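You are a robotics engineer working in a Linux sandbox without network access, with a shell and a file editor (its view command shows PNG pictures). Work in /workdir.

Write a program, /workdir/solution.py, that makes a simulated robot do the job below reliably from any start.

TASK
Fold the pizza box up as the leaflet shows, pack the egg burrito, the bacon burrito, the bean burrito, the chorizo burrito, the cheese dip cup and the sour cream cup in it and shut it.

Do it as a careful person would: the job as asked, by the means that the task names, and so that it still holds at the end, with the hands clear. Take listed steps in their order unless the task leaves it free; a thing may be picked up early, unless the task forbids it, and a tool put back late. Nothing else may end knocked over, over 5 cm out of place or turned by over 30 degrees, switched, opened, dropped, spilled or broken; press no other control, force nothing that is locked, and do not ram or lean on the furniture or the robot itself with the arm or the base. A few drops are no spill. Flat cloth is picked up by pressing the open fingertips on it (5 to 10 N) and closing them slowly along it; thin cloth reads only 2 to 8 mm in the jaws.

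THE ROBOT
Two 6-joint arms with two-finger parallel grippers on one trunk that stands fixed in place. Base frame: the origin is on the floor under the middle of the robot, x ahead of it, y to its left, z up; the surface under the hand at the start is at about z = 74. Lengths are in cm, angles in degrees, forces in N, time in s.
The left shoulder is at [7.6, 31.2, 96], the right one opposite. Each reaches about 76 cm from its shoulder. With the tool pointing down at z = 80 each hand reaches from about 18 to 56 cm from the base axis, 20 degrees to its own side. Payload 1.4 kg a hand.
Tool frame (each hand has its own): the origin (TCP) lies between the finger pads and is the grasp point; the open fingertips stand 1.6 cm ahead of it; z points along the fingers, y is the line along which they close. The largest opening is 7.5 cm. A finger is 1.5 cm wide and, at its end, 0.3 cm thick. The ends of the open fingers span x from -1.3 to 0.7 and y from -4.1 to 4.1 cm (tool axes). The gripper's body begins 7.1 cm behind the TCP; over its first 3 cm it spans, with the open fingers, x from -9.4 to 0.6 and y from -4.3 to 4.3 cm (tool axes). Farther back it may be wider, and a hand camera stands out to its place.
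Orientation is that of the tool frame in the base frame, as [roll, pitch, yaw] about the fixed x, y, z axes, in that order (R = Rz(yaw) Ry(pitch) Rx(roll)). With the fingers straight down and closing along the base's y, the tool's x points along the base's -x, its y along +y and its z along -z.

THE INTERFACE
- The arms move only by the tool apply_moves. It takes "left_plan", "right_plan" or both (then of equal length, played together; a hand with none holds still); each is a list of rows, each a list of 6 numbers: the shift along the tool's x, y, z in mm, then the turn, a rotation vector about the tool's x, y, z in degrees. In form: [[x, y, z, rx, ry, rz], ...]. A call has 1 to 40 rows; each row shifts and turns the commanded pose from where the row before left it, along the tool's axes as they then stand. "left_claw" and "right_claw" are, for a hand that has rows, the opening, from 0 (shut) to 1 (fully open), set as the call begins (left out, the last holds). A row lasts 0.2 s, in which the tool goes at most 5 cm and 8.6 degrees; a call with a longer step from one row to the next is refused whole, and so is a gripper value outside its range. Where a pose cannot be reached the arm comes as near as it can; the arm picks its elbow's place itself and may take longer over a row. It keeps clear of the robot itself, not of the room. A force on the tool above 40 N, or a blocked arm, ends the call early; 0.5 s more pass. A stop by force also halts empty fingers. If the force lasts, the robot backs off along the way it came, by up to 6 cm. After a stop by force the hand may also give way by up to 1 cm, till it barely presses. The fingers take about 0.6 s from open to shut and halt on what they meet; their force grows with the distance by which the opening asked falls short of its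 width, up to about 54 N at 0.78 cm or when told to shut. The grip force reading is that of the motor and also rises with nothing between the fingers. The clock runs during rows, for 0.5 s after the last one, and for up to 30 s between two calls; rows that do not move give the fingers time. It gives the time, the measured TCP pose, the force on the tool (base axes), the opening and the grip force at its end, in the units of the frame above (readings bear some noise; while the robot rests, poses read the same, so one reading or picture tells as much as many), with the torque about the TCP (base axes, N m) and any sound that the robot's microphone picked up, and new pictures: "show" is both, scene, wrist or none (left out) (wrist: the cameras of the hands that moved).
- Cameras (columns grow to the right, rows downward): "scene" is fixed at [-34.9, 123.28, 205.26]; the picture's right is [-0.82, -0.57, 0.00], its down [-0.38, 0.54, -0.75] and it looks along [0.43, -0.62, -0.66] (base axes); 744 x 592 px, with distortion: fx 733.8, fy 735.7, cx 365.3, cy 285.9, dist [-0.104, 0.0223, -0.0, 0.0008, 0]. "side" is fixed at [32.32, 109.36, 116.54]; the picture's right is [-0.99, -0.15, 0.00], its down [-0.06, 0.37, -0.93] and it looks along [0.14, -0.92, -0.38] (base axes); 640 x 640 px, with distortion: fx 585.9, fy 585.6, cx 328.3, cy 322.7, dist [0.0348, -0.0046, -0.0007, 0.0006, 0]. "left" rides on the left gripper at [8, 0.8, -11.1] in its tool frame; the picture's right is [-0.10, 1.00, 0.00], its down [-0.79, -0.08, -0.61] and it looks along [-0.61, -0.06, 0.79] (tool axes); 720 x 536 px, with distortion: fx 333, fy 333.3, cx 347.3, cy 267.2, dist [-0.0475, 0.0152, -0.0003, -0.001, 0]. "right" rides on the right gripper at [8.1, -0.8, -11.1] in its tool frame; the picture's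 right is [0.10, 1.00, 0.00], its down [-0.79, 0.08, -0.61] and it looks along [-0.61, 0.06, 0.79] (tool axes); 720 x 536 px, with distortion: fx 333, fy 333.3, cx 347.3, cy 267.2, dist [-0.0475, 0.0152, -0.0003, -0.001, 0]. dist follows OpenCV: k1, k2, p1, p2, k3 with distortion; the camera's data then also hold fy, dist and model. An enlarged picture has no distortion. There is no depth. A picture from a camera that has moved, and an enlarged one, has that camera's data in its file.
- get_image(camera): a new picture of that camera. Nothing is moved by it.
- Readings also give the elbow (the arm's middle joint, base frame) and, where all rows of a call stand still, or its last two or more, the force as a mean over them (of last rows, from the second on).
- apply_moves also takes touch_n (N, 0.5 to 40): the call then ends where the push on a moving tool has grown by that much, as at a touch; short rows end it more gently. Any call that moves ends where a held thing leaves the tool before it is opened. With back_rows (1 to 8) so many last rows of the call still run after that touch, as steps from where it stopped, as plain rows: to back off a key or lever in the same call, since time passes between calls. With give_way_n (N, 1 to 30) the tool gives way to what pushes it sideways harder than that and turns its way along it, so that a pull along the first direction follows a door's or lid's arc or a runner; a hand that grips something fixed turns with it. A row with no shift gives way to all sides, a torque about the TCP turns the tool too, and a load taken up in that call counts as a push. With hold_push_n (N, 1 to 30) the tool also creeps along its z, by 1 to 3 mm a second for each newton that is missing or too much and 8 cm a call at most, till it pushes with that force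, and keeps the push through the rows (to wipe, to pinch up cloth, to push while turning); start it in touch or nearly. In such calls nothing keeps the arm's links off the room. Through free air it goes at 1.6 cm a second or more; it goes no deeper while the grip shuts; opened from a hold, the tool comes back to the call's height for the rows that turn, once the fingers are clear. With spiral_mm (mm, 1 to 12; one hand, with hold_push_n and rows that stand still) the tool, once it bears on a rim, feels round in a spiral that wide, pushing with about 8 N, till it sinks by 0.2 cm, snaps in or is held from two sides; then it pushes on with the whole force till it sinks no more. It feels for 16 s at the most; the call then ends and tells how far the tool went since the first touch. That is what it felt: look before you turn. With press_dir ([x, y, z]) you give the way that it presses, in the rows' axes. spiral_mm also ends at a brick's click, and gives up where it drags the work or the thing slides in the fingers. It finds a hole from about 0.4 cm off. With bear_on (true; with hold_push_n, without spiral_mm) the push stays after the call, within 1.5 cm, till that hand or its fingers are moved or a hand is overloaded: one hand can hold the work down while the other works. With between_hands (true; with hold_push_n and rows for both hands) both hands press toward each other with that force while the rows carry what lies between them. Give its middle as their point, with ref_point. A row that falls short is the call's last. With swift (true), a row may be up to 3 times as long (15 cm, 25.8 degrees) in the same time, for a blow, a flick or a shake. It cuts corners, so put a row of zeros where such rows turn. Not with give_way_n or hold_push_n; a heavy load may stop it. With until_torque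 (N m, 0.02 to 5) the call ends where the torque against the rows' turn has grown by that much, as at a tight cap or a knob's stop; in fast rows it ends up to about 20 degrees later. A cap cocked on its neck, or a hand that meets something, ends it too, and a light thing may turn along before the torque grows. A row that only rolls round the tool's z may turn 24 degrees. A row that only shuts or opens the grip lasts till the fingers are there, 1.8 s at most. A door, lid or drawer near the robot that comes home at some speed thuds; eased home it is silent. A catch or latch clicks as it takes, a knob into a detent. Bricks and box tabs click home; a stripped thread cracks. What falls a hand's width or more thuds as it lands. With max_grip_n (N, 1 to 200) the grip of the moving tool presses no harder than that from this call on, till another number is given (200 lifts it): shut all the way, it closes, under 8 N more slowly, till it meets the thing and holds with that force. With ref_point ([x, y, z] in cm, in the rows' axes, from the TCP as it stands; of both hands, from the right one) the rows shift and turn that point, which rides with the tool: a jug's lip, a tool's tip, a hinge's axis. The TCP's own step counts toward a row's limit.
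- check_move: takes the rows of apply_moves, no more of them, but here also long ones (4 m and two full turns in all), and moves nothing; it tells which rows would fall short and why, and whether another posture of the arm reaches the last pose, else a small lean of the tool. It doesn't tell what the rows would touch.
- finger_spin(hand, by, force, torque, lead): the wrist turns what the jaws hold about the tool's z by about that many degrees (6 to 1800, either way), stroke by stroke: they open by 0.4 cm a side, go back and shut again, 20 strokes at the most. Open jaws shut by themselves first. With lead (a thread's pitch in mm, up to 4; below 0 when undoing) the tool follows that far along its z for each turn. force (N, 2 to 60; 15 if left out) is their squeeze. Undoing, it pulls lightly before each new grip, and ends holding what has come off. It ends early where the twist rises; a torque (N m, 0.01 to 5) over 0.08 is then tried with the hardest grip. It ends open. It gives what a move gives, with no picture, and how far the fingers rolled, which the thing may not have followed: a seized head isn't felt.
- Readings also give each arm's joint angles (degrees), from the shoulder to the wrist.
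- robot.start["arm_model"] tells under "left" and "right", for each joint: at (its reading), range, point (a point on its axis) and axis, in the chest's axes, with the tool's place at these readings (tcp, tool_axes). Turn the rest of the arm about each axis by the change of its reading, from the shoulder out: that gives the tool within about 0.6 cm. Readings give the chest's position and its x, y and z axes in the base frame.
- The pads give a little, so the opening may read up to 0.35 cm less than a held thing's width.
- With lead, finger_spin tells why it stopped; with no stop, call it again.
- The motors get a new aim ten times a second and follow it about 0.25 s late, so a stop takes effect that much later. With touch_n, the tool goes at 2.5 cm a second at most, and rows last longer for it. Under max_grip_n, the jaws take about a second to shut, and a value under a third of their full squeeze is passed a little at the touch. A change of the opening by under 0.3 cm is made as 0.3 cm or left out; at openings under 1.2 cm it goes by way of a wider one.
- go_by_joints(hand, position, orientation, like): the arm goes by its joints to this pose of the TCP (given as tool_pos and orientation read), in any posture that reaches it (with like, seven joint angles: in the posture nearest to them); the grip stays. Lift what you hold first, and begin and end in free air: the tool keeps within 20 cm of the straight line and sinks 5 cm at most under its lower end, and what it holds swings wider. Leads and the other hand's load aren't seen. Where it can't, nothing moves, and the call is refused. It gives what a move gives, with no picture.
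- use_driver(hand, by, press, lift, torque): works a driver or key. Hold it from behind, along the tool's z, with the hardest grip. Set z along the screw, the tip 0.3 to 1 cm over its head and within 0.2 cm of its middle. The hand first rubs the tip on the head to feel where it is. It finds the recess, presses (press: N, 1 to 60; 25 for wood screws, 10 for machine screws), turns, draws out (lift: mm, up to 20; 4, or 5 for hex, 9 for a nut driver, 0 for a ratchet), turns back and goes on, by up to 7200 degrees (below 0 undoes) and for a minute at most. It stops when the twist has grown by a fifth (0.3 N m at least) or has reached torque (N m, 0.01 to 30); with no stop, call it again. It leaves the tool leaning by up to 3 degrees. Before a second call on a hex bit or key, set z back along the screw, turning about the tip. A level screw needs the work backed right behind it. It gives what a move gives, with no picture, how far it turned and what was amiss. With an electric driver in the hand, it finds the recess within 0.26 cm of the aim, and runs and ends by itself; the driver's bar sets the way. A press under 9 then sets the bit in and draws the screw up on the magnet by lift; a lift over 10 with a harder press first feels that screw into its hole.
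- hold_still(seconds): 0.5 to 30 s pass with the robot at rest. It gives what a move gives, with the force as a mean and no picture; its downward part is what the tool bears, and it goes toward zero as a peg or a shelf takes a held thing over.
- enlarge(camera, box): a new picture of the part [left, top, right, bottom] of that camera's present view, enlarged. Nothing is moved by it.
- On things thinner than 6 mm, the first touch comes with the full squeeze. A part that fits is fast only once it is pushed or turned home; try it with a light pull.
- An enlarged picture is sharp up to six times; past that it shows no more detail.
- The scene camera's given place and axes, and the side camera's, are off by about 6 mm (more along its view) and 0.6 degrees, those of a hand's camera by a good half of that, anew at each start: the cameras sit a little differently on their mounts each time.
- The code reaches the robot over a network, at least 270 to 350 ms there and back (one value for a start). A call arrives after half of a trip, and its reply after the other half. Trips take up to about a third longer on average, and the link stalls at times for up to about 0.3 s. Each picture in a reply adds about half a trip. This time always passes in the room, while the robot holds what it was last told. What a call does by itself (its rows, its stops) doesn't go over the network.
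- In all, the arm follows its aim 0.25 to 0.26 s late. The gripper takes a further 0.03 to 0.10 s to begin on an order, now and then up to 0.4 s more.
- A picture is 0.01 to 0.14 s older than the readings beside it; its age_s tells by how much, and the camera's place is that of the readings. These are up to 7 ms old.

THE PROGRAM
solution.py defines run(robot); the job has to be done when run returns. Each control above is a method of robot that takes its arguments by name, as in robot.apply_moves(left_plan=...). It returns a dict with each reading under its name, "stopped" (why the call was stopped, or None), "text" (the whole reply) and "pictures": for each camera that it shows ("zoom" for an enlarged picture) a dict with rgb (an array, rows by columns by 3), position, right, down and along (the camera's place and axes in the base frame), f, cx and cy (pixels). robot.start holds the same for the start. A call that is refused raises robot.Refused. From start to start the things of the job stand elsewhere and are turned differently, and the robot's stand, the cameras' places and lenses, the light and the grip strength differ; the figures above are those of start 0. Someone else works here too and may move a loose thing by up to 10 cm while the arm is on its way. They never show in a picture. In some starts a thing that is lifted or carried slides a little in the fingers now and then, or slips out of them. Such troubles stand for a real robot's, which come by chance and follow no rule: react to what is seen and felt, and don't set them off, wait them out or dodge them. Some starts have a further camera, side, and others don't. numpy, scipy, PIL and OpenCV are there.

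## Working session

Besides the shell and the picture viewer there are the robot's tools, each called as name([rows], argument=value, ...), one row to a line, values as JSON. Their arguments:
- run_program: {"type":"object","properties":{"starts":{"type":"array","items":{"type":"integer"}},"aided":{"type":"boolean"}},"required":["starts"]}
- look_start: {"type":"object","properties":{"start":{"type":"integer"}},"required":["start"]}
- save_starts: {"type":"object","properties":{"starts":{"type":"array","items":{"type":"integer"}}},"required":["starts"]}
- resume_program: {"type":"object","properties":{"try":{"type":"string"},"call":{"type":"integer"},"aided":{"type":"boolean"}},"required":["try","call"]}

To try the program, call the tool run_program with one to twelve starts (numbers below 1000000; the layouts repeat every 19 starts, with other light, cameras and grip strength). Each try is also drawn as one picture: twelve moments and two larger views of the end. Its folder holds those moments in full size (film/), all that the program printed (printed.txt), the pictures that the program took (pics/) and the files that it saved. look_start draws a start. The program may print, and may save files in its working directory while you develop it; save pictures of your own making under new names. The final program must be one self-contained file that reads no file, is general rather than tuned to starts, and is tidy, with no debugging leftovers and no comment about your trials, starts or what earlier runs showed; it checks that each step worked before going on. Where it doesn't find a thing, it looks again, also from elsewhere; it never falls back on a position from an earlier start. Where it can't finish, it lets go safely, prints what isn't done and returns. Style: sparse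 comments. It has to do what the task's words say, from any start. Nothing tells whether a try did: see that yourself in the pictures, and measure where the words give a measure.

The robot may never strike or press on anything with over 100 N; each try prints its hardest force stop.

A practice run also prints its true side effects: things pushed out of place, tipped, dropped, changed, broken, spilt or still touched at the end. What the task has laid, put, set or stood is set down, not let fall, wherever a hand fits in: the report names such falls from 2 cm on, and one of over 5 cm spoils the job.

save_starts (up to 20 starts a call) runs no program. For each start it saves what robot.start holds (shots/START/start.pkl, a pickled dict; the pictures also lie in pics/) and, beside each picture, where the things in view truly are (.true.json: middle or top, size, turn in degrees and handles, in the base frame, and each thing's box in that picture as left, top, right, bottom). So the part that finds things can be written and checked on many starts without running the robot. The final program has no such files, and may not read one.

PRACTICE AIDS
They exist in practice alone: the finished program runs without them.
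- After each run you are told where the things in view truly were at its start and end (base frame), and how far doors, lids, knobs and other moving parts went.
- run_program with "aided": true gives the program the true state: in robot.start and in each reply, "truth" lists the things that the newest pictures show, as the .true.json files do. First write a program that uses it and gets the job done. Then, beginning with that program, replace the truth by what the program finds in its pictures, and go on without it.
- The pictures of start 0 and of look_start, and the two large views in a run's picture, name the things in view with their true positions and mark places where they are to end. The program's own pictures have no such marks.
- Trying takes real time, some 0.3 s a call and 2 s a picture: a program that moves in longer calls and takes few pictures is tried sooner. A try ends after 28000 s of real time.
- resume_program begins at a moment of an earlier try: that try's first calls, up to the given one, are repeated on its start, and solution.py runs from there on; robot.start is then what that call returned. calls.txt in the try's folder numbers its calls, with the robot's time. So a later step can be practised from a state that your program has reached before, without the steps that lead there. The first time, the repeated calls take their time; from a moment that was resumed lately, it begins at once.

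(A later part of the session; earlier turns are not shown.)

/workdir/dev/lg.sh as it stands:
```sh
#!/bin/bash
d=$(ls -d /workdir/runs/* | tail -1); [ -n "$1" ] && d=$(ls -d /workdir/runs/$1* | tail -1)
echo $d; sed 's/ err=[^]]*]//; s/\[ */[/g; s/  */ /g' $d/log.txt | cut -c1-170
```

resume_program(try="040_start10", call=102, aided=true)

```text
start 10: the program crashed; ended at 232 s after 11 calls; force stops 0; side effects: order box is still touched; picture: runs/043_start10/film.png
truly, at the start (base frame, cm): pizza box middle [39.1, -0.7, 74.1], turned 25.0 degrees; egg burrito middle [30.6, -44.4, 75.8], turned -110.0 degrees; pizza box inside top [39.0, -0.6, 74.3], turned 25.0 degrees; bacon burrito middle [26.3, -29.7, 75.8], turned 110.0 degrees; bean burrito middle [58.6, -35.5, 75.8], turned 59.0 degrees; chorizo burrito middle [43.3, -40.5, 75.8], turned 118.0 degrees; cheese dip cup middle [61.8, 28.2, 75.7], turned -179.0 degrees; sour cream cup middle [72.3, 32.2, 75.7], turned -144.0 degrees; pizza box right lid wing middle [38.5, 28.5, 74.1], turned to 0.0 degrees (shut 90.0, open 0.0); pizza box lid flap middle [22.6, 34.4, 74.1], turned to 0.0 degrees (shut 90.0, open 0.0); pizza box lid middle [27.9, 23.1, 74.1], turned to 0.0 degrees (shut 90.0, open 0.0); pizza box right back ear middle [45.2, 16.7, 74.1], turned to 0.0 degrees (shut 90.0, open 0.0); pizza box left lid wing middle [17.0, 18.4, 74.1], turned to 0.0 degrees (shut 90.0, open 0.0); pizza box back wall middle [33.4, 11.4, 74.1], turned to -0.0 degrees (shut 90.0, open 0.0); peg tin middle [38.0, -94.0, 76.2], turned -90.0 degrees; pizza box left front ear middle [33.1, -18.2, 74.1], turned to -0.0 degrees (shut 90.0, open 0.0)
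truly, at the end (base frame, cm): pizza box middle [38.1, -1.8, 74.1], turned 17.0 degrees; egg burrito middle [30.6, -44.4, 75.8], turned -110.0 degrees; pizza box inside top [38.0, -1.6, 74.3], turned 17.0 degrees; bacon burrito middle [26.3, -29.7, 75.8], turned 110.0 degrees; bean burrito middle [58.6, -35.5, 75.8], turned 59.0 degrees; chorizo burrito middle [43.3, -40.5, 75.8], turned 118.0 degrees; cheese dip cup middle [61.8, 28.2, 75.7], turned -179.0 degrees; sour cream cup middle [72.3, 32.2, 75.7], turned -144.0 degrees; pizza box back wall middle [34.2, 11.1, 74.1], turned to 0.1 degrees (shut 90.0, open 0.0); pizza box front wall middle [42.0, -14.6, 74.2], turned to 0.0 degrees (shut 90.0, open 0.0); pizza box left front ear middle [33.5, -14.7, 77.6], turned to 75.9 degrees (shut 90.0, open 0.0); pizza box wall top middle [42.9, -17.6, 74.2], turned to 7.0 degrees (shut 90.0, open 0.0); pizza box inner wall middle [43.8, -20.5, 74.5], turned to -1.6 degrees (shut 90.0, open 0.0); pizza box right front ear middle [49.4, -10.2, 77.6], turned to 70.2 degrees (shut 90.0, open 0.0); pizza box left back ear middle [23.8, 7.7, 76.8], turned to 0.0 degrees (shut 90.0, open 0.0); pizza box right back ear middle [44.7, 14.1, 76.8], turned to -0.0 degrees (shut 90.0, open 0.0)
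truly, parts that move: pizza box right lid wing turns from 90 (shut) to 0 (open) degrees: 0 at the start, 0 to 0 on the way, 0 at the end; pizza box lid flap turns from 90 (shut) to 0 (open) degrees: 0 at the start, 0 to 0 on the way, 0 at the end; pizza box lid turns from 90 (shut) to 0 (open) degrees: 0 at the start, 0 to 0 on the way, 0 at the end; pizza box right back ear turns from 90 (shut) to 0 (open) degrees: 0 at the start, 0 to 0 on the way, -0 at the end; pizza box left lid wing turns from 90 (shut) to 0 (open) degrees: 0 at the start, 0 to 0 on the way, 0 at the end; pizza box back wall turns from 90 (shut) to 0 (open) degrees: -0 at the start, -0 to 0.1 on the way, 0.1 at the end; pizza box left front ear turns from 90 (shut) to 0 (open) degrees: -0 at the start, -0 to 75.9 on the way, 75.9 at the end; pizza box left back ear turns from 90 (shut) to 0 (open) degrees: 0 at the start, 0 to 0 on the way, 0 at the end
Traceback (most recent call last):
  File "solution.py", line 5, in run
    front_up(b,'right'); front_over(b,'right')
    ~~~~~~~~^^^^^^^^^^^
  File "/workdir/dev/ops.py", line 159, in front_up
    if b.truth['pizza box inner wall']['now']<3: raise RuntimeError('lost')
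                                                 ^^^^^^^^^^^^^^^^^^^^^^^^^^
RuntimeError: lost
```

```bash
cd /workdir; dev/lg.sh
```

```text
/workdir/runs/043_start10
resumed [array([-4.6, 4.5, -3.7]), array([0.3, -0.3, 0.2])]
#2 r p=[43.4 -22.2 77. ] F=[0.3 -1.3 1.8] w=4.35 g=0.0
#3 touch r p=[43.4 -22.3 76.1] F=[0.4 -0.7 -1.8] w=4.35 g=0.1
#4 slide r p=[42.9 -20.9 76.2] F=[-2. 7.8 -2.7] w=4.42 g=3.2
#6 lift r p=[42.8 -20.8 78. ] F=[-2.3 7. 1.6] w=4.42 g=4.0
 lfe=76 fw=5 ls=74 wt=4 rs=72 iw=4 rfe=70 [38.1, -1.8, 74.1] 17.0 0
#8 lift r p=[42.6 -20. 80.4] F=[-2.1 7. 0.8] w=4.42 g=3.4
 lfe=76 fw=10 ls=74 wt=11 rs=72 iw=11 rfe=70 [38.1, -1.8, 74.1] 17.0 0
#10 lift r p=[40.6 -15.4 83.2] F=[0.7 -0.8 2.3] w=4.35 g=0.0
 lfe=76 ls=74 wt=7 rs=72 iw=-2 rfe=70 [38.1, -1.8, 74.1] 17.0 0
```

```bash
cd /workdir; ls; ls dev; wc -l dev/*.py; cat dev/lib0.py
```

```text
dev
log.txt
pics
runs
shots
solution.py
start0
__pycache__
chk.py
dry.py
fitc.py
fitk.py
kin.py
lg.sh
lib0.py
log.txt
mont.py
ops.py
top.py
   10 dev/chk.py
   34 dev/dry.py
   50 dev/fitc.py
   18 dev/fitk.py
   22 dev/kin.py
  208 dev/lib0.py
   14 dev/mont.py
  182 dev/ops.py
   20 dev/top.py
  558 total
import numpy as np, pickle, math
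from scipy.spatial.transform import Rotation as Rot

def rotv(v): return Rot.from_rotvec(np.radians(np.asarray(v, float))).as_matrix()
def Rz(a): return rotv([0, 0, a])
def Ry(a): return rotv([0, a, 0])
def Rx(a): return rotv([a, 0, 0])
def unit(v):
    v = np.asarray(v, float); return v / np.linalg.norm(v)
def frame(z, y=None, x=None):
    z = unit(z)
    if y is not None:
        x = unit(np.cross(y, z))
    else:
        x = unit(np.asarray(x, float) - z * np.dot(x, z))
    return np.column_stack([x, np.cross(z, x), z])
DOWN = np.diag([-1., 1, -1])
LO = np.array([-148, -88, 2, -88, 2, -118.]); HI = np.array([173, 118, 175, 88, 178, 118.])
def ik(side, p, R):
    sg = 1 if side == 'left' else -1
    w = np.asarray(p) - 4.4 * R[:, 0] - 16.63 * R[:, 2]
    d = w[:2] - [6, 30 * sg]
    az = math.atan2(d[1], d[0])
    Rl = Rz(-math.degrees(az)) @ R
    z = Rl[:, 2]
    yaw = math.asin(np.clip(z[1], -1, 1))
    pitch = math.atan2(-z[2], z[0])
    R0 = Ry(math.degrees(pitch)) @ Rz(math.degrees(yaw)) @ np.array([[0, 0, 1.], [0, 1, 0], [-1, 0, 0]])
    E = R0.T @ Rl
    roll = math.atan2(E[1, 0], E[0, 0])
    r = np.hypot(*d) - 2 - 7.4 * math.cos(pitch); h = w[2] - 96 + 7.4 * math.sin(pitch)
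    L1, L2 = 26.4, math.hypot(24.5, 6); D = math.hypot(r, h)
    slack = L1 + L2 - D
    c = np.clip((L1 ** 2 + D ** 2 - L2 ** 2) / (2 * L1 * D), -1, 1)
    a1 = math.atan2(h, r) + math.acos(c)
    e = np.array([L1 * math.cos(a1), L1 * math.sin(a1)])
    a2 = math.atan2(h - e[1], r - e[0]) - math.atan2(6, 24.5)
    q2 = 90 - math.degrees(a1); q4 = 90 - math.degrees(a2) - q2
    q5 = math.degrees(pitch) + math.degrees(a2)
    q = np.array([-sg * math.degrees(az), q2, q4, q5, 90 + sg * math.degrees(yaw), -sg * math.degrees(roll)])
    return q, min(slack * 4, (q - LO).min(), (HI - q).min())


NOM = []; DRAG = np.array([.25, .8, .55, .55, .5, .4])
KJ = np.array([80, 80, 80, 10, 10, 10.])
def fk(side, q):
    sg = 1 if side == 'left' else -1
    R = Rz(-sg * q[0]); p = np.array([6, 30. * sg, 96]) + R @ [2, 0, 0]
    J = [(np.array([6, 30. * sg, 96]), np.array([0, 0, -sg])), (p, R[:, 1])]
    R = R @ Ry(q[1]); p = p + R @ [0, 0, 26.4]; J.append((p, R[:, 1]))
    R = R @ Ry(q[2] - 90); p = p + R @ [24.5, 0, 6]; J.append((p, R[:, 1]))
    R = R @ Ry(q[3]); p = p + R @ [7.4, 0, 0]; J.append((p, sg * R[:, 2]))
    R = R @ Rz(sg * (q[4] - 90)) @ np.array([[0, 0, 1.], [0, 1, 0], [-1, 0, 0]]); J.append((p, -sg * R[:, 2]))
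    R = R @ Rz(-sg * q[5])
    return p + R @ [4.4, 0, 16.63], R, J
def loaded(side, p, R, F, at=None):
    """the command under which the tool stays at p, R while it pushes with F at the point at"""
    q, _ = ik(side, p, R); J = fk(side, q)[2]; at = p if at is None else at
    tau = np.array([np.dot(np.cross(a, (at - o) / 100), F) for o, a in J])
    o = fk(side, q + np.degrees(tau / KJ))[:2]; NOM.append((o[0], p, R)); del NOM[:-200]
    return o
def tip(side, P, R, F=(0, 0, 0), n=None, off=(0, 0, 1.6)):
    P = np.asarray(P, float)
    w = loaded(side, P - R @ np.asarray(off, float), R, np.asarray(F, float), P)
    return (*w, n) if n else w
DATA = []; FROM = []; CHECK = []
class Bot:
    def __init__(s, robot):
        s.r = robot; s.last = robot.start; s.cmd = {}; s.n = 0; s.least = 3; s.cams = dict(robot.start.get('pictures') or {})
        for h in ('left', 'right'): s.cmd[h] = s.meas(h)
        s.sent = dict(s.cmd); s.slip = {h: np.zeros(6) for h in s.cmd}
        s.truth = {t['name']: t for t in robot.start.get('truth', [])}
        if robot.start['t'] > 0:
            import glob
            for f in sorted(glob.glob('/workdir/runs/*/data.pkl')):
                for d in pickle.load(open(f, 'rb')):
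                    if np.linalg.norm(d[1] - s.meas(d[0])[0]) < .25 and f.split('/')[-2][:3] in FROM:
                        s.cmd[d[0]] = (d[3], d[4]); s.sent[d[0]], s.slip[d[0]] = d[8:] if len(d) > 8 else ((d[3], d[4]), np.zeros(6))
            print('resumed', [np.round(s.cmd[h][0] - s.meas(h)[0], 1) for h in s.cmd])
    def meas(s, h):
        return np.array(s.last[h + '_tool_pos']), Rot.from_euler('xyz', s.last[h + '_orientation'], degrees=True).as_matrix()
    def rows(s, h, way, v, w):
        p, R = s.cmd[h]; out = []
        for (p1, R1, *k) in way:
            p1 = np.asarray(p1, float)
            rv = Rot.from_matrix(R.T @ R1).as_rotvec()
            n = k[0] if k else max(1, math.ceil(max(np.linalg.norm(p1 - p) / v, np.degrees(np.linalg.norm(rv)) / w)))
            n = max(n, math.ceil(np.linalg.norm(p1 - p) / 3.4), math.ceil(np.degrees(np.linalg.norm(rv)) / 6.5))
            for i in range(1, n + 1):
                out.append((p + (p1 - p) * i / n, R @ Rot.from_rotvec(rv * i / n).as_matrix()))
            p, R = p1, R1
        return out
    def go(s, left=None, right=None, v=3.0, w=7.0, lc=None, rc=None, show=None, tag='', **kw):
        P = {h: s.rows(h, way, v, w) for h, way in (('left', left), ('right', right)) if way is not None}
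        n = max(len(x) for x in P.values())
        for h in P:
            m = min((ik(h, p, R) for p, R in P[h]), key=lambda t: t[1])
            if m[1] < 0: raise RuntimeError(f'REACH {h} {np.round(m[0])} {m[1]:.1f} {tag}')
        for h in P: P[h] += [P[h][-1]] * (n - len(P[h]))
        for i in range(n):
            at = {h: P[h][i] if h in P else s.cmd[h] for h in ('left', 'right')}
            g = min(gap(at['left'], at['right']), *(bar(h, *at[h]) for h in P))
            if g < s.least - .5: s.least = g; print(f'   gap {g:.1f} arms {gap(at["left"], at["right"]):.1f} at #{s.n + 1} {tag} row {i}', [np.round(at[h][0]) for h in P])
        for i in range(0, n, 40):
            a = dict(kw)
            for h in P:
                p, R = s.sent[h]; rows = []; q0 = ik(h, *s.cmd[h])[0]
                for o in P[h][i:i + 40]:
                    q = ik(h, *o)[0]; s.slip[h] = np.clip(s.slip[h] + np.clip((q - q0) / .3, -1, 1), -1, 1); q0 = q
                    p1, R1 = fk(h, q + s.slip[h] * DRAG)[:2]; NOM.append((p1, *next((n[1:] for n in NOM[::-1] if np.linalg.norm(n[0] - o[0]) < 1e-6), o)))
                    rows.append([*(R.T @ (p1 - p) * 10), *np.degrees(Rot.from_matrix(R.T @ R1).as_rotvec())]); p, R = p1, R1
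                a[h + '_plan'] = [[round(float(x), 4) for x in r] for r in rows]; s.cmd[h] = o; s.sent[h] = (p, R)
                c = lc if h == 'left' else rc
                if c is not None: a[h + '_claw'] = c
            if show and i + 40 >= n: a['show'] = show
            if CHECK: builtins.print('CHECK', s.r.check_move(**{k: x for k, x in a.items() if k.endswith('plan')})['text'], file=_txt)
            s.take(s.r.apply_moves(**a))
            if 'out of reach' in s.last['text']: raise RuntimeError('SHORT ' + tag)
            if 'now the measured one' in s.last['text']:
                for h in P: s.cmd[h] = s.sent[h] = s.meas(h); s.slip[h] *= 0
            if s.last['stopped']: break
        s.report(P, tag)
        return s.last
    def take(s, r):
        s.n += 1; builtins.print('#', s.n, r.get('stopped'), r['text'], file=_txt, flush=True)
        if 'left_tool_pos' in r: s.last = r
        extra = [l for l in r['text'].split('\n') if l and not l.startswith(('left_', 'right_', 't:', 'chest', 'head', 'left joints', 'right joints', 'stops so far'))]
        if extra and 'left_tool_pos' in r: print('   TXT', extra)
        for t in r.get('truth', []) or []: s.truth[t['name']] = t
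        return r
    def report(s, hs, tag):
        for h in hs:
            p, R = s.meas(h); pc, Rc = s.cmd[h]
            DATA.append((h, p, R, pc, Rc, s.last[h + '_joint angles'], s.last[h + '_contact_force'], s.last[h + '_wrist_torque'], s.sent[h], s.slip[h].copy())); pickle.dump(DATA, open('data.pkl', 'wb'))
            print(f"#{s.n} {tag} {h[0]} p={np.round(p,1)} err={np.round(p-pc,1)} F={np.round(s.force(h)[:3],1)} w={s.last[h+'_gripper_width']} g={s.last[h+'_gripper_force']}")
    def force(s, h):
        p, R = s.meas(h); q, _ = ik(h, p, R); qc, _ = ik(h, *s.cmd[h]); at = p + 1.6 * R[:, 2]
        A = np.array([[*np.cross(a, (at - o) / 100), a @ R[:, 0]] for o, a in fk(h, q)[2]])
        w = 1 / np.array([.4, .7, 1., .1, .1, .07])
        A = np.vstack([A * w[:, None], [0, 0, 0, 1 / (.01 + .05 * s.last[h + '_gripper_width'])]])
        return np.linalg.lstsq(A, np.append(np.radians(qc - q) * KJ * w, 0), rcond=None)[0]
    def pic(s, cam): return s.take(s.r.get_image(camera=cam))['pictures'][cam]
    def zoom(s, cam, box): return s.take(s.r.enlarge(camera=cam, box=[int(x) for x in box]))['pictures']['zoom']
    def zoom_at(s, cam, P, rad):
        if cam not in s.cams: s.cams[cam] = s.pic(cam)
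        c = s.cams[cam]; d = np.asarray(P) - c['position']; z = d @ c['along']
        u = c['cx'] + c['f'] * (d @ c['right']) / z; v = c['cy'] + c['f'] * (d @ c['down']) / z; k = c['f'] * rad / z
        H, W = c['rgb'].shape[:2]
        return s.zoom(cam, [max(0, u - k), max(0, v - k * .8), min(W, u + k), min(H, v + k * .8)])
    def box(s):
        t = s.truth['pizza box']; c = np.array([*t['centre'][:2], 74.0]); R = Rz(t['yaw'])
        return (lambda u, v, z=0: c + R @ [u, v, z]), R
    def angles(s):
        print('   ', ' '.join(f"{''.join(w[0] for w in n[10:].split())}={t['now']:.0f}" for n, t in s.truth.items() if 'now' in t and abs(t['now']) > .4), s.truth['pizza box']['centre'], s.truth['pizza box']['yaw'], s.truth['pizza box']['tilt'])

def lean(az, tilt, roll=0):
    """tool leaning by tilt so that it points toward azimuth az; camera side toward az+180+roll"""
    return Rz(az) @ Ry(-tilt) @ Rz(roll) @ DOWN
import builtins
_log = open('log.txt', 'w'); _txt = open('text.txt', 'w')
def print(*a): builtins.print(*a, file=_log, flush=True)

def settle(b, h, p, R, tol=.15, n=4, **kw):
    """bring the measured pose to p, R by correcting the command"""
    b.go(**{h: [(p, R)]}, **kw)
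    for i in range(n):
        pm, Rm = b.meas(h); e = p - pm
        if np.linalg.norm(e) < tol: break
        pc, Rc = b.cmd[h]
        b.go(**{h: [(pc + e * .9, Rc, 2)]}, tag='fix')
def hold(b, h, P, R, F, off=(0, 0, 1.6)):
    off = np.asarray(off, float)
    b.go(**{h: [(P + [0, 0, 1.2] - R @ off, R)]})
    b.go(**{h: [(P + [0, 0, -1.2] - R @ off, R, 10)]})
    pm, Rm = b.meas(h)
    b.go(**{h: [(*loaded(h, pm, R, np.array([0, 0, -F]), pm + R @ off), 10)]}, tag='hold')
def az_of(h, P): return math.degrees(math.atan2(P[1] - (30 if h == 'left' else -30), P[0] - 6))

def best(h, p, Rs): return max(Rs, key=lambda R: ik(h, p, R)[1])
np.set_printoptions(suppress=True)

HAND = np.array([(0, y, 0, .8) for y in (-3.8, 3.8)] + [(x, y, -8, 1.6) for x in (-8.9, -4.4, -1.4) for y in (-5.7, 0, 5.7)] + [(-2, y, -4, 1.5) for y in (-4, 4)]
                + [(-4.4, 0, -12, 3.8), (-4.4, 0, -16.6, 3.6), (4, 0, -11.5, 1.2), (9.2, .8, -12, 2.5)])
def balls(h, p, R):
    sg = 1 if h == 'left' else -1; q = ik(h, p, R)[0]; J = fk(h, q)[2]
    Ru = Rz(-sg * q[0]) @ Ry(q[1]); Rf = Ru @ Ry(q[2] - 90); Rw = Rf @ Ry(q[3])
    parts = [(p, R * [1, sg, 1], HAND), (J[3][0], Rw, np.array([(0, 0, 0, 4.2), (7.2, 0, 4.8, 4.2)])),
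             (J[2][0], Rf, np.array([(0, 0, 0, 5.2), (3, 0, 6, 4.6)] + [(x, 0, 6, 4.8) for x in (8, 12, 16, 20)])),
             (J[2][0], Ru, np.array([(0, 0, z, 5) for z in (-5, -10, -15)]))]
    return np.vstack([o + L[:, :3] @ M.T for o, M, L in parts]), np.concatenate([L[:, 3] for o, M, L in parts])
def gap(l, r):
    A, ra = balls('left', *l); B, rb = balls('right', *r)
    return (np.linalg.norm(A[:, None] - B, axis=2) - ra[:, None] - rb).min()
def bar(h, p, R):
    c, r = balls(h, p, R); c, r = c[:19], r[:19]
    return (np.hypot(np.maximum(c[:, 0] - 16.6, 0), np.maximum(np.maximum(83.5 - c[:, 2], c[:, 2] - 92), 0)) - r).min()
up=np.array([0,0,1.])
def hover(h,p,R,z=12,a=20): return p+[0,0,z],Rz(az_of(h,p))@Ry(-a)@Rz(-az_of(h,p))@R

def push(b, h, P, R, F, tag='', tol=.35, Fmax=11, n=4, off=(0, 0, 1.6), it=3):
    """push the fingertip to P against a load along F, adding force while it lags"""
    F = np.asarray(F, float); d = unit(F); f = np.linalg.norm(F)
    for i in range(it):
        b.go(**{h: [tip(h, P, R, d * f, n=n if i == 0 else 2, off=off)]}, tag=tag)
        p, Rm = b.meas(h); lag = (P - p - Rm @ np.asarray(off)) @ d
        if lag < tol or f >= Fmax: break
        f = min(Fmax, f + min(1.5, lag * 1.3))
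    return f
```

```bash
cd /workdir; cat dev/ops.py; cat solution.py
```

```text
from lib0 import *
Z=74.0; ZOOM=[]
def low(h,p,R):
    c,r=balls(h,p,R); return (c[2:,2]-r[2:]).min()-Z
def margin(h,p,R,F=(0,0,0),at=None):
    pc,Rc=loaded(h,p,R,np.asarray(F,float),at)
    return min(ik(h,p,R)[1],ik(h,pc,Rc)[1],5*min(bar(h,p,R),bar(h,pc,Rc)),10*low(h,p,R)+10)
def park(b,h):
    sg=1 if h=='left' else -1; p,R=b.meas(h)
    travel(b,h,np.array([30,42.*sg,95]),Rz(az_of(h,[30,42*sg]))@DOWN)
def easy(h,p,R,m=3,shift=9):
    """the pose, leaning outward as far as the arm needs"""
    A=Rz(az_of(h,p))
    for a in range(0,61,3):
        Q=A@Ry(-a)@A.T@R; o=p+[min(shift,max(0,3-bar(h,p,Q))),0,0]
        if ik(h,o,Q)[1]>m: return o,Q
    return p,R
def rise(h,p,R,z):
    return [easy(h,p+up*dz,R,shift=dz*.4) for dz in np.linspace(0,z-p[2],int((z-p[2])/3)+2)[1:]] if z>p[2] else []
def travel(b,h,p1,R1,z=88,**kw):
    """up, over by joint interpolation, down"""
    A=[b.cmd[h]]+rise(h,*b.cmd[h],z); Cc=rise(h,p1,R1,z)[::-1]+[(p1,R1)]
    qa,qc=ik(h,*A[-1])[0],ik(h,*Cc[0])[0]
    n=int(max(np.abs(qa-qc).max()/7,np.linalg.norm(A[-1][0]-Cc[0][0])/4))+1
    b.go(**{h:A[1:]+[(*easy(h,*fk(h,qa+(qc-qa)*i/n)[:2],m=0),1) for i in range(1,n)]+Cc},**kw)
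def bearable(h,p,R,F,at):
    """the command for as much of F as the arm can bear here, and that share"""
    q=ik(h,p,R)[0]
    for k in np.arange(1,-.01,-.05):
        pc,Rc=loaded(h,p,R,np.asarray(F,float)*k,at); qc,m=ik(h,pc,Rc)
        if np.linalg.norm(pc-p)<12 and m>1 and bar(h,pc,Rc)>.3 and np.abs(qc-q)[3:].max()<10: break
    return pc,Rc,k
def plan_crease(H0,d,hands,span=(-7,-3.5,0,3.5,7),rmax=45):
    ax=np.cross(d,up); o=[]
    for h in hands:
        for s in span:
            H=H0+ax*s
            for sg in (1,-1):
                for lam in range(-30,31,5):
                    R0=frame(-up,y=sg*d)@Ry(lam); m=99; k=1
                    for rho,w,ins,N in ((-12,6.4,-1.6,0),(-3,5.85,.3,25),(18,5.5,0,24),(rmax,5.2,0,9),(0,0,0,8),(45,0,0,5)):
                        R=rotv(ax*rho)@R0; P=H-d*ins; p=P-R@[0,-sg*w/2,1.6]
                        m=min(m,margin(h,p,R))
                        if m>0: k=min(k,bearable(h,p,R,-up*N,P)[2])
                    o.append((float(round(min(m,6)+k*20*(m>0)-abs(lam)*.05-abs(s)*.1,1)),h,s,sg,lam,round(m),float(round(k,2))))
    o.sort(reverse=True); print('plan',o[0]); return o[0][:5]
def crease(b,H0,d,L,hands,N=25,rmax=45,then=None,**kw):
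    ax=np.cross(d,up); _,h,s,sg,lam=plan_crease(H0,d,hands,rmax=rmax,**kw); H=H0+ax*s
    C=h[0]+'c'; R0=frame(-up,y=sg*d)@Ry(lam); cx=-.3-np.sign(lam)*.7
    def pose(P,w,rho,N,share=1,n=None,Fin=0):
        R=rotv(ax*rho)@R0; p=P-R@[cx,-sg*w/2,1.6]
        o=bearable(h,p,R,-up*N-d*Fin,P+R@[0,sg*w/2*(1-share),0])[:2]; return (*o,n) if n else o
    def width(): return b.last[h+'_gripper_width']
    def inner(z=None):
        p,R=b.meas(h); P=p+R@[cx,-sg*width()/2,1.6]
        return P if z is None else np.array([*P[:2],z[2]])
    def roll(): return np.degrees(np.arcsin(sg*b.meas(h)[1][2,1]))
    def look(): b.pic(h); b.angles()
    def go(*way,c=None,**k): b.go(**{h:list(way)},**({} if c is None else {C:c/7.5}),**k)
    w=L+.9; r0=-12; P=H+d*(L+1.1-w)+up*1.3
    travel(b,h,*pose(P+up*1.2,w,r0,0),**{C:w/7.5},max_grip_n=200)
    e=P+up*1.2-inner(); e[2]=0; P0=P+e*.7
    go(pose(P0-up*1.,w,r0,0,n=6),pose(P0-up*.5,w,r0,3,0,2),tag='touch')
    P=inner(); P0=P.copy(); f=2.5
    for i in range(4):
        go(pose(P0-d*1.8,w,r0,3,0,6 if i==0 else 3,f),tag='slide'); moved=(P0-inner())@d
        if moved>1.5: break
        f+=min(1.2,(2.-moved)*1.2)
    look()
    P=inner(); lo=None; r0=-6; P=P-up*np.radians(6)*w
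    for i in range(12):
        go(pose(P,w,r0,N,0,8 if i==0 else 1,2),tag='press'); tq=sg*(b.meas(h)[1].T@b.last[h+'_wrist_torque'])[0]
        print('   level',round(r0,1),round(roll()-r0,1),round(tq,2))
        if tq>-.1 and lo is not None: break
        if tq<-.3: lo=r0
        st=-2. if lo is None else 1.2 if tq<-.55 else .5
        r0+=st; P=P-up*np.radians(st)*w/2
    r0-=max(0,tq-.1)
    go(pose(P,w-.2,r0,N,0,4,2),c=0,max_grip_n=7,tag='nip')
    P=inner(P); w=width()
    go(pose(P,w,r0,N,.1,3,3),pose(P+d*.2,w-.2,r0+3,N,1,5,4),pose(P+d*(w-L),L,r0+27,N-1,1,8,3),c=0,max_grip_n=15,tag='lift'); look()
    rho=27
    for it in range(5):
        P=inner(P); w=6.2 if it else 7.2
        go(pose(P,w,r0+rho,14,1,2,-1),pose(P,w,r0-2,20,1,rho//7+1),c=w,max_grip_n=200,tag='back')
        go(pose(P,5.4,r0,23,1,3),c=0,max_grip_n=16 if it==0 else 24,tag='close'); look()
        if width()<1.5: break
        if width()>5.6: P=inner(P); go(pose(P+d*.4,5.3,r0,23,1,3,1),c=5.0,max_grip_n=200,tag='seat')
        P=inner(P); w=width()+.25; rho=rmax
        go(pose(P,w,r0+18,21,1,5),pose(P,w,r0+rmax,14,1,7,-1),c=0,max_grip_n=18 if it==0 else 24,tag='up'); look()
        if b.last[h+'_gripper_force']<4: print('MISSED'); p,R=b.meas(h); go((p,R,5),*rise(h,p,R,82)); look(); return None
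        if width()<3.9: break
    P=inner(P)
    go(pose(P,0,r0+rmax,12,1,4),c=0,max_grip_n=40,tag='pinch'); look(); P=inner(P)
    go(pose(P,0,r0+49,5,1,4),tag='over'); look()
    go(pose(P,0,r0,0,1,8),tag='ease')
    if then:
        b.pic(h); W,B=b.box(); c,yaw=then; T=Rz(yaw)@B.T; p,R=b.cmd[h]
        go((np.array([*c,74])+T@(p-W(0,0,0))+up*.4,T@R),v=1.5,w=3,tag='carry')
    p,R=b.cmd[h]; go((p,R,2),*rise(h,p,R,84),c=5.5,tag='off'); look()
    return h

def tcp(P,R,off=(0,0,1.6)): return np.asarray(P,float)-R@np.asarray(off,float),R
def other(h): return 'left' if h=='right' else 'right'
def stances(h,P,tilts=(0,12,24,36),rolls=(0,45,-45,90,-90)):
    return [(t,lean(az_of(h,P),t,r)) for t in tilts for r in rolls]
def press(b,h,spots,N,avoid):
    """hold the card down at one of the spots, clear of the other hand's poses"""
    o=[]
    for i,P in enumerate(spots):
        for az in range(0,360,45):
            for t in (0,12,24):
                for r in range(0,360,45):
                    if t==0 and az: continue
                    R=lean(az,t,r); p,_=tcp(P,R); m=margin(h,p,R)
                    if m<3: continue
                    pc,Rc,k=bearable(h,p,R,-up*N,P)
                    g=min(gap(*((x,a) if h=='left' else (a,x))) for a in avoid for x in ((p,R),(pc,Rc)))
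                    o.append((min(m,10)*.3+min(g,6)+k*15-t*.05-i*.3,i,R,m,g,k))
    sc,i,R,m,g,k=max(o,key=lambda t:t[0]); P=spots[i]; print('press',i,round(m),round(g,1),round(k,2))
    travel(b,h,*tcp(P+up*1.5,R),**{h[0]+'c':0},max_grip_n=200)
    b.go(**{h:[(*tcp(P-up*.7,R),4),(*bearable(h,*tcp(P,R),-up*N,P)[:2],6)]},tag='hold')
def release(b,h):
    p,R=b.meas(h); b.go(**{h:[(p,R,4),*rise(h,p,R,84)]},tag='release')
def ear_path(b,h,su,sv):
    W,B=b.box(); H=W(su*10.9,sv*10.3,4.); e=B[:,1]*sv; o=[]
    for sg,r in ((1,3.6),(-1,4.1)):
        for t in (0,6,12,18):
            T=rotv(-B[:,1]*t*np.sign(B[:,0]@(H-[6,30 if h=='left' else -30,0]))); way=[]
            for th in np.linspace(0,142,15):
                Q=Rz(th*su*sv); way.append((H+Q@e*r,T@Q@frame(-up,x=-sg*e)))
            o.append((min(8,*(margin(h,*x) for x in way))-t*.15+sg*.2,sg,t,way))
    m,sg,t,way=max(o,key=lambda x:x[0]); print('ear',h,su,sv,round(m,1),sg,t)
    return way
def ear(b,h,su,sv):
    way=ear_path(b,h,su,sv); C=h[0]+'c'; W,B=b.box(); p,R=way[0]
    travel(b,h,p+B[:,0]*su*.6,R,z=84,**{C:.6},max_grip_n=200); b.pic(h)
    b.go(**{h:[(p,R,3)],C:0},max_grip_n=25,tag='pinch'); b.pic(h); b.angles()
    b.go(**{h:way},tag='ear'); b.pic(h); b.angles()
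    b.go(**{h:way[:7:-1]},tag='back'); p,R=way[8]
    b.go(**{h:[(p,R,2),*rise(h,p,R,84)],C:.35},max_grip_n=200,tag='out'); b.pic(h); b.angles()

def front_up(b,h):
    W,B=b.box(); v=B[:,1]; ax=B[:,0]; C=h[0]+'c'
    def dirn(a): return -v*np.cos(np.radians(a))+up*np.sin(np.radians(a))
    H=W(0,-10.65,.15)
    def grip(phi,psi): return H+dirn(phi)*5.8+dirn(psi)*3.9
    path=[(0,55),(10,55),(20,56),(30,58),(40,60),(50,64),(60,72),(70,82),(80,92),(90,102),(98,110)]
    def Rof(psi,sg,l): return rotv(ax*(90-psi))@frame(-up,y=v*sg)@Ry(l)
    sg,l=max(((sg,l) for sg in (1,-1) for l in (-20,-10,0,10,20)),key=lambda c:min(8,*(margin(h,grip(f,s),Rof(s,*c)) for f,s in path))-abs(c[1])*.1)
    R=Rof(75,sg,l); P=H+dirn(0)*12.7; off=(-.3,-sg*2.2,1.6)
    travel(b,h,*tcp(P+up*1.2,R,off),**{C:4.4/7.5})
    b.go(**{h:[(*tcp(P-up*.6,R,off),5)]},tag='touch')
    p,Rm=b.meas(h); P=p+Rm@off
    b.go(**{h:[tip(h,P+v*1.8,R,v*6.5-up*2,8,off)]},tag='slide'); b.pic(h)
    p,Rm=b.meas(h); E=p+Rm@off
    for fs in ((1,3,6,10),(14,18,23),(28,34,40)):
        b.go(**{h:[tip(h,E+(dirn(f)-dirn(0))*11.6,R,-dirn(f)*7+dirn(f+90)*min(2,f*.2),2,off) for f in fs]},tag='lift'); b.pic(h); b.angles()
    if b.truth['pizza box inner wall']['now']<3: raise RuntimeError('lost')
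    R=Rof(55,sg,l); off=(0,-sg*2.2,1.6)
    b.go(**{h:[(*tcp(E+up*6-v*2,R,off),5)]},tag='off'); b.pic(h); b.angles()
    b.go(**{h:[(*tcp(E+up*.4-v*1.5,R,off),4),(*tcp(E+up*.4+v*1.8,R,off),4),(grip(0,55)-v*.5-up*.5,R,4)],C:4.4/7.5},tag='under'); b.pic(h); b.angles()
    b.go(**{h:[(grip(0,55),R,6)],C:0},max_grip_n=35,tag='pinch'); b.pic(h); b.angles()
    for part in (path[1:5],path[5:]):
        b.go(**{h:[(*loaded(h,grip(f,s),Rof(s,sg,l),dirn(f+90)*3.5),2) for f,s in part]},tag='raise'); b.pic(h); b.pic('side'); b.angles()
    p,R=grip(60,76),Rof(76,sg,l)
    b.go(**{h:[(p,R,6)]},tag='ease')
    b.go(**{h:[(p,R,2),(p+dirn(76)*5,R,4)],C:.6},max_grip_n=200,tag='off'); b.pic(h); b.angles()
def front_over(b,h):
    W,B=b.box(); v=B[:,1]; ax=B[:,0]; C=h[0]+'c'
    def at(y,z): return W(0,-10.65+y,z)
    path=[(-10,6,0,0),(-6,6.5,1,0),(-3,8,2,0),(-1,8.8,3,0),(1,9.2,4,-1),(2.6,8.7,3.5,-3),(3.7,7.4,2,-4),(4.1,5.9,0,-5),(3.9,4.5,-1.5,-5),(3.5,3.2,-3,-5),(3.1,2.2,-3,-3)]
    def poses(sg,l):
        R=frame(-up,y=v*sg)@Ry(l); return [tip(h,at(y,z),R,v*fy+up*fz,3,off=(0,sg*2.6,1.6)) for y,z,fy,fz in path]
    sg,l=max(((sg,l) for sg in (1,-1) for l in (-20,-10,0,10,20)),key=lambda c:min(8,*(margin(h,*x[:2]) for x in poses(*c)))-abs(c[1])*.1)
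    way=poses(sg,l); R=frame(-up,y=v*sg)@Ry(l)
    travel(b,h,*way[0][:2],z=90,**{C:5.2/7.5})
    for part in (way[1:4],way[4:8],way[8:]):
        b.go(**{h:part},tag='over'); b.pic(h); b.pic('side'); b.angles()
    b.go(**{h:[(at(.35,3.4),R,6)],C:0},max_grip_n=40,tag='squeeze'); b.pic(h); b.angles()
    b.go(**{h:[(*loaded(h,at(.35,3.4),R,-up*10),6)]},tag='down'); b.pic(h); b.angles()
    b.go(**{h:[(at(.35,3.4),R,3),(at(.35,9),R,5)],C:.6},max_grip_n=200,tag='off'); b.pic(h); b.pic('side'); b.angles()
import sys; sys.path.insert(0,'/workdir/dev')
from ops import *
def run(robot):
    FROM.append('040'); b=Bot(robot); b.pic('scene')
    front_up(b,'right'); front_over(b,'right')
```

```bash
cd /workdir; ls pics start0/pics runs | head -120; ls runs/043_start10 runs/043_start10/pics; cat dev/lg.sh dev/mont.py dev/top.py dev/dry.py
```

```text
pics:

runs:
002_start6
003_start0
004_start0
005_start0
006_start0
007_start0
008_start0
009_start0
010_start0
011_start0
012_start0
013_start0
014_start0
015_start0
016_start5
017_start4
018_start5
019_start5
020_start5
021_start5
022_start5
023_start0
024_start0
025_start5
026_start0
027_start0
028_start4
029_start4
030_start3
030_start4
031_start3
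031_start4
032_start3
032_start4
033_start3
033_start4
034_start4
035_start10
035_start2
035_start4
035_start9
036_start10
037_start10
037_start12
038_start10
038_start12
039_start10
040_start10
041_start10
042_start10
043_start10

start0/pics:
000_left.json
000_left.png
000_right.json
000_right.png
000_scene.json
000_scene.png
000_side.json
000_side.png
runs/043_start10:
calls.txt
data.pkl
film
film.png
log.txt
pics
printed.txt
solution.py
text.txt

runs/043_start10/pics:
131_side.json
131_side.png
132_scene.json
132_scene.png
136_right.json
136_right.png
138_right.json
138_right.png
141_right.json
141_right.png
143_right.json
143_right.png
#!/bin/bash
d=$(ls -d /workdir/runs/* | tail -1); [ -n "$1" ] && d=$(ls -d /workdir/runs/$1* | tail -1)
echo $d; sed 's/ err=[^]]*]//; s/\[ */[/g; s/  */ /g' $d/log.txt | cut -c1-170
import sys,cv2,numpy as np,glob
# usage: mont.py run cols width names...
run=sys.argv[1]; cols=int(sys.argv[2]); W=int(sys.argv[3])
d=glob.glob(f'/workdir/runs/{run}_*')[0]
fs=[]
for n in sys.argv[4:]:
    fs+=sorted(glob.glob(f'{d}/pics/{n}*.png')) or sorted(glob.glob(f'{d}/{n}*.png')) or sorted(glob.glob(f'{d}/{n}*.jpg'))
H=int(W*0.77); ims=[]
for f in fs:
    im=cv2.imread(f); s=min(W/im.shape[1],H/im.shape[0]); im=cv2.resize(im,None,fx=s,fy=s,interpolation=cv2.INTER_AREA)
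    c=np.zeros((H,W,3),np.uint8); c[:im.shape[0],:im.shape[1]]=im[:H,:W]
    cv2.putText(c,f.split('/')[-1][:-4],(4,16),0,0.55,(0,0,255),2); ims.append(c)
while len(ims)%cols: ims.append(ims[0]*0)
cv2.imwrite('/tmp/a.png',np.vstack([np.hstack(ims[i:i+cols]) for i in range(0,len(ims),cols)]))
import numpy as np,cv2,pickle
def project(c,P):
    d=P-c['position']; z=d@c['along']; x=d@c['right']/z; y=d@c['down']/z
    k=c.get('dist',np.zeros(5)); r2=x*x+y*y; g=1+k[0]*r2+k[1]*r2*r2
    xd=x*g+2*k[2]*x*y+k[3]*(r2+2*x*x); yd=y*g+k[2]*(r2+2*y*y)+2*k[3]*x*y
    return np.stack([c['cx']+c['f']*xd,c['cy']+c.get('fy',c['f'])*yd],-1),z
def topview(c,x0=0,x1=100,y0=-75,y1=75,s=3.2,z=74.1):
    X,Y=np.meshgrid(np.arange(x1,x0,-1/s),np.arange(y1,y0,-1/s),indexing='ij')
    uv,d=project(c,np.stack([X,Y,X*0+z],-1)); uv[d<1]=-9
    return cv2.remap(c['rgb'],uv[...,0].astype('f4'),uv[...,1].astype('f4'),cv2.INTER_LINEAR)
if __name__=='__main__':
    ims=[]
    for i in range(19):
        S=pickle.load(open(f'/workdir/shots/{i}/start.pkl','rb'))
        im=topview(S['pictures']['scene'])[...,::-1].copy()
        for x in range(0,101,20): cv2.line(im,(0,int((100-x)*3.2)),(480,int((100-x)*3.2)),(255,100,0),1)
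        for y in range(-60,61,20): cv2.line(im,(int((75-y)*3.2),0),(int((75-y)*3.2),320),(255,100,0),1)
        cv2.putText(im,str(i),(5,25),0,.9,(0,0,255),2); ims.append(im)
    ims.append(im*0)
    cv2.imwrite('/tmp/a.png',np.vstack([np.hstack(ims[r*4:r*4+4]) for r in range(5)]))
import sys,pickle,json,glob,os,runpy,numpy as np
from scipy.spatial.transform import Rotation as Rot
os.makedirs('/tmp/dry',exist_ok=True); os.chdir('/tmp/dry')
n=sys.argv[1]
class Mock:
    Refused=Exception
    def __init__(s):
        s.start=pickle.load(open(f'/workdir/shots/{n}/start.pkl','rb')); T={}; s.c={}; s.k=0
        for f in glob.glob(f'/workdir/shots/{n}/pics/*.true.json'):
            j=json.load(open(f)); j=j['things'] if isinstance(j,dict) and 'things' in j else j
            for t in j: T[t['name']]=t
        for k in ['left side','right side','left front ear','right front ear','left back ear','right back ear','front wall','wall top','inner wall','back wall','lid','left lid wing','right lid wing','lid flap']: T['pizza box '+k]=dict(name='pizza box '+k,now=90)
        if len(sys.argv)>2: x,y,a=map(float,sys.argv[2:5]); T['pizza box'].update(centre=[x,y,74.1],yaw=a)
        s.start['truth']=list(T.values()); s.r=dict(s.start); s.r['left_wrist_torque']=s.r['right_wrist_torque']=[0,0,0]; s.r['left_gripper_force']=s.r['right_gripper_force']=10; s.r['text']=''; s.r['stopped']=None
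    def apply_moves(s,**k):
        s.r=dict(s.r)
        for h in('left','right'):
            p,R=s.c.get(h) or (np.array(s.r[h+'_tool_pos']),Rot.from_euler('xyz',s.r[h+'_orientation'],degrees=True).as_matrix())
            for r in k.get(h+'_plan',[]):
                assert np.linalg.norm(r[:3])<=50 and np.linalg.norm(r[3:])<=8.6,('step',h,r)
                p=p+R@np.array(r[:3])/10; R=R@Rot.from_rotvec(r[3:],degrees=True).as_matrix()
            s.c[h]=(p,R)
            if h+'_plan' not in k: continue
            for o,pn,Rn in sys.modules['lib0'].NOM[::-1]:
                if np.linalg.norm(o-p)<.02: p,R=pn.copy(),Rn; break
            p=p+[0,0,max(0,74.2-(p+1.6*R[:,2])[2])]
            s.r[h+'_tool_pos']=list(p); s.r[h+'_orientation']=list(Rot.from_matrix(R).as_euler('xyz',degrees=True))
            s.k+=1; s.r[h+'_wrist_torque']=R@[(-1)**s.k*.8,0,0]
            if h+'_claw' in k: s.r[h+'_gripper_width']=k[h+'_claw']*7.5 or (5.3 if k.get('max_grip_n',99)<20 else 0)
        return s.r
    def get_image(s,camera): return dict(s.r,pictures={camera:s.start['pictures'].get(camera,s.start['pictures']['scene'])})
    def enlarge(s,camera,box): return dict(s.r,pictures={'zoom':None})
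    def hold_still(s,seconds): return s.r
runpy.run_path('/workdir/solution.py')['run'](Mock()); print('dry ok')
```

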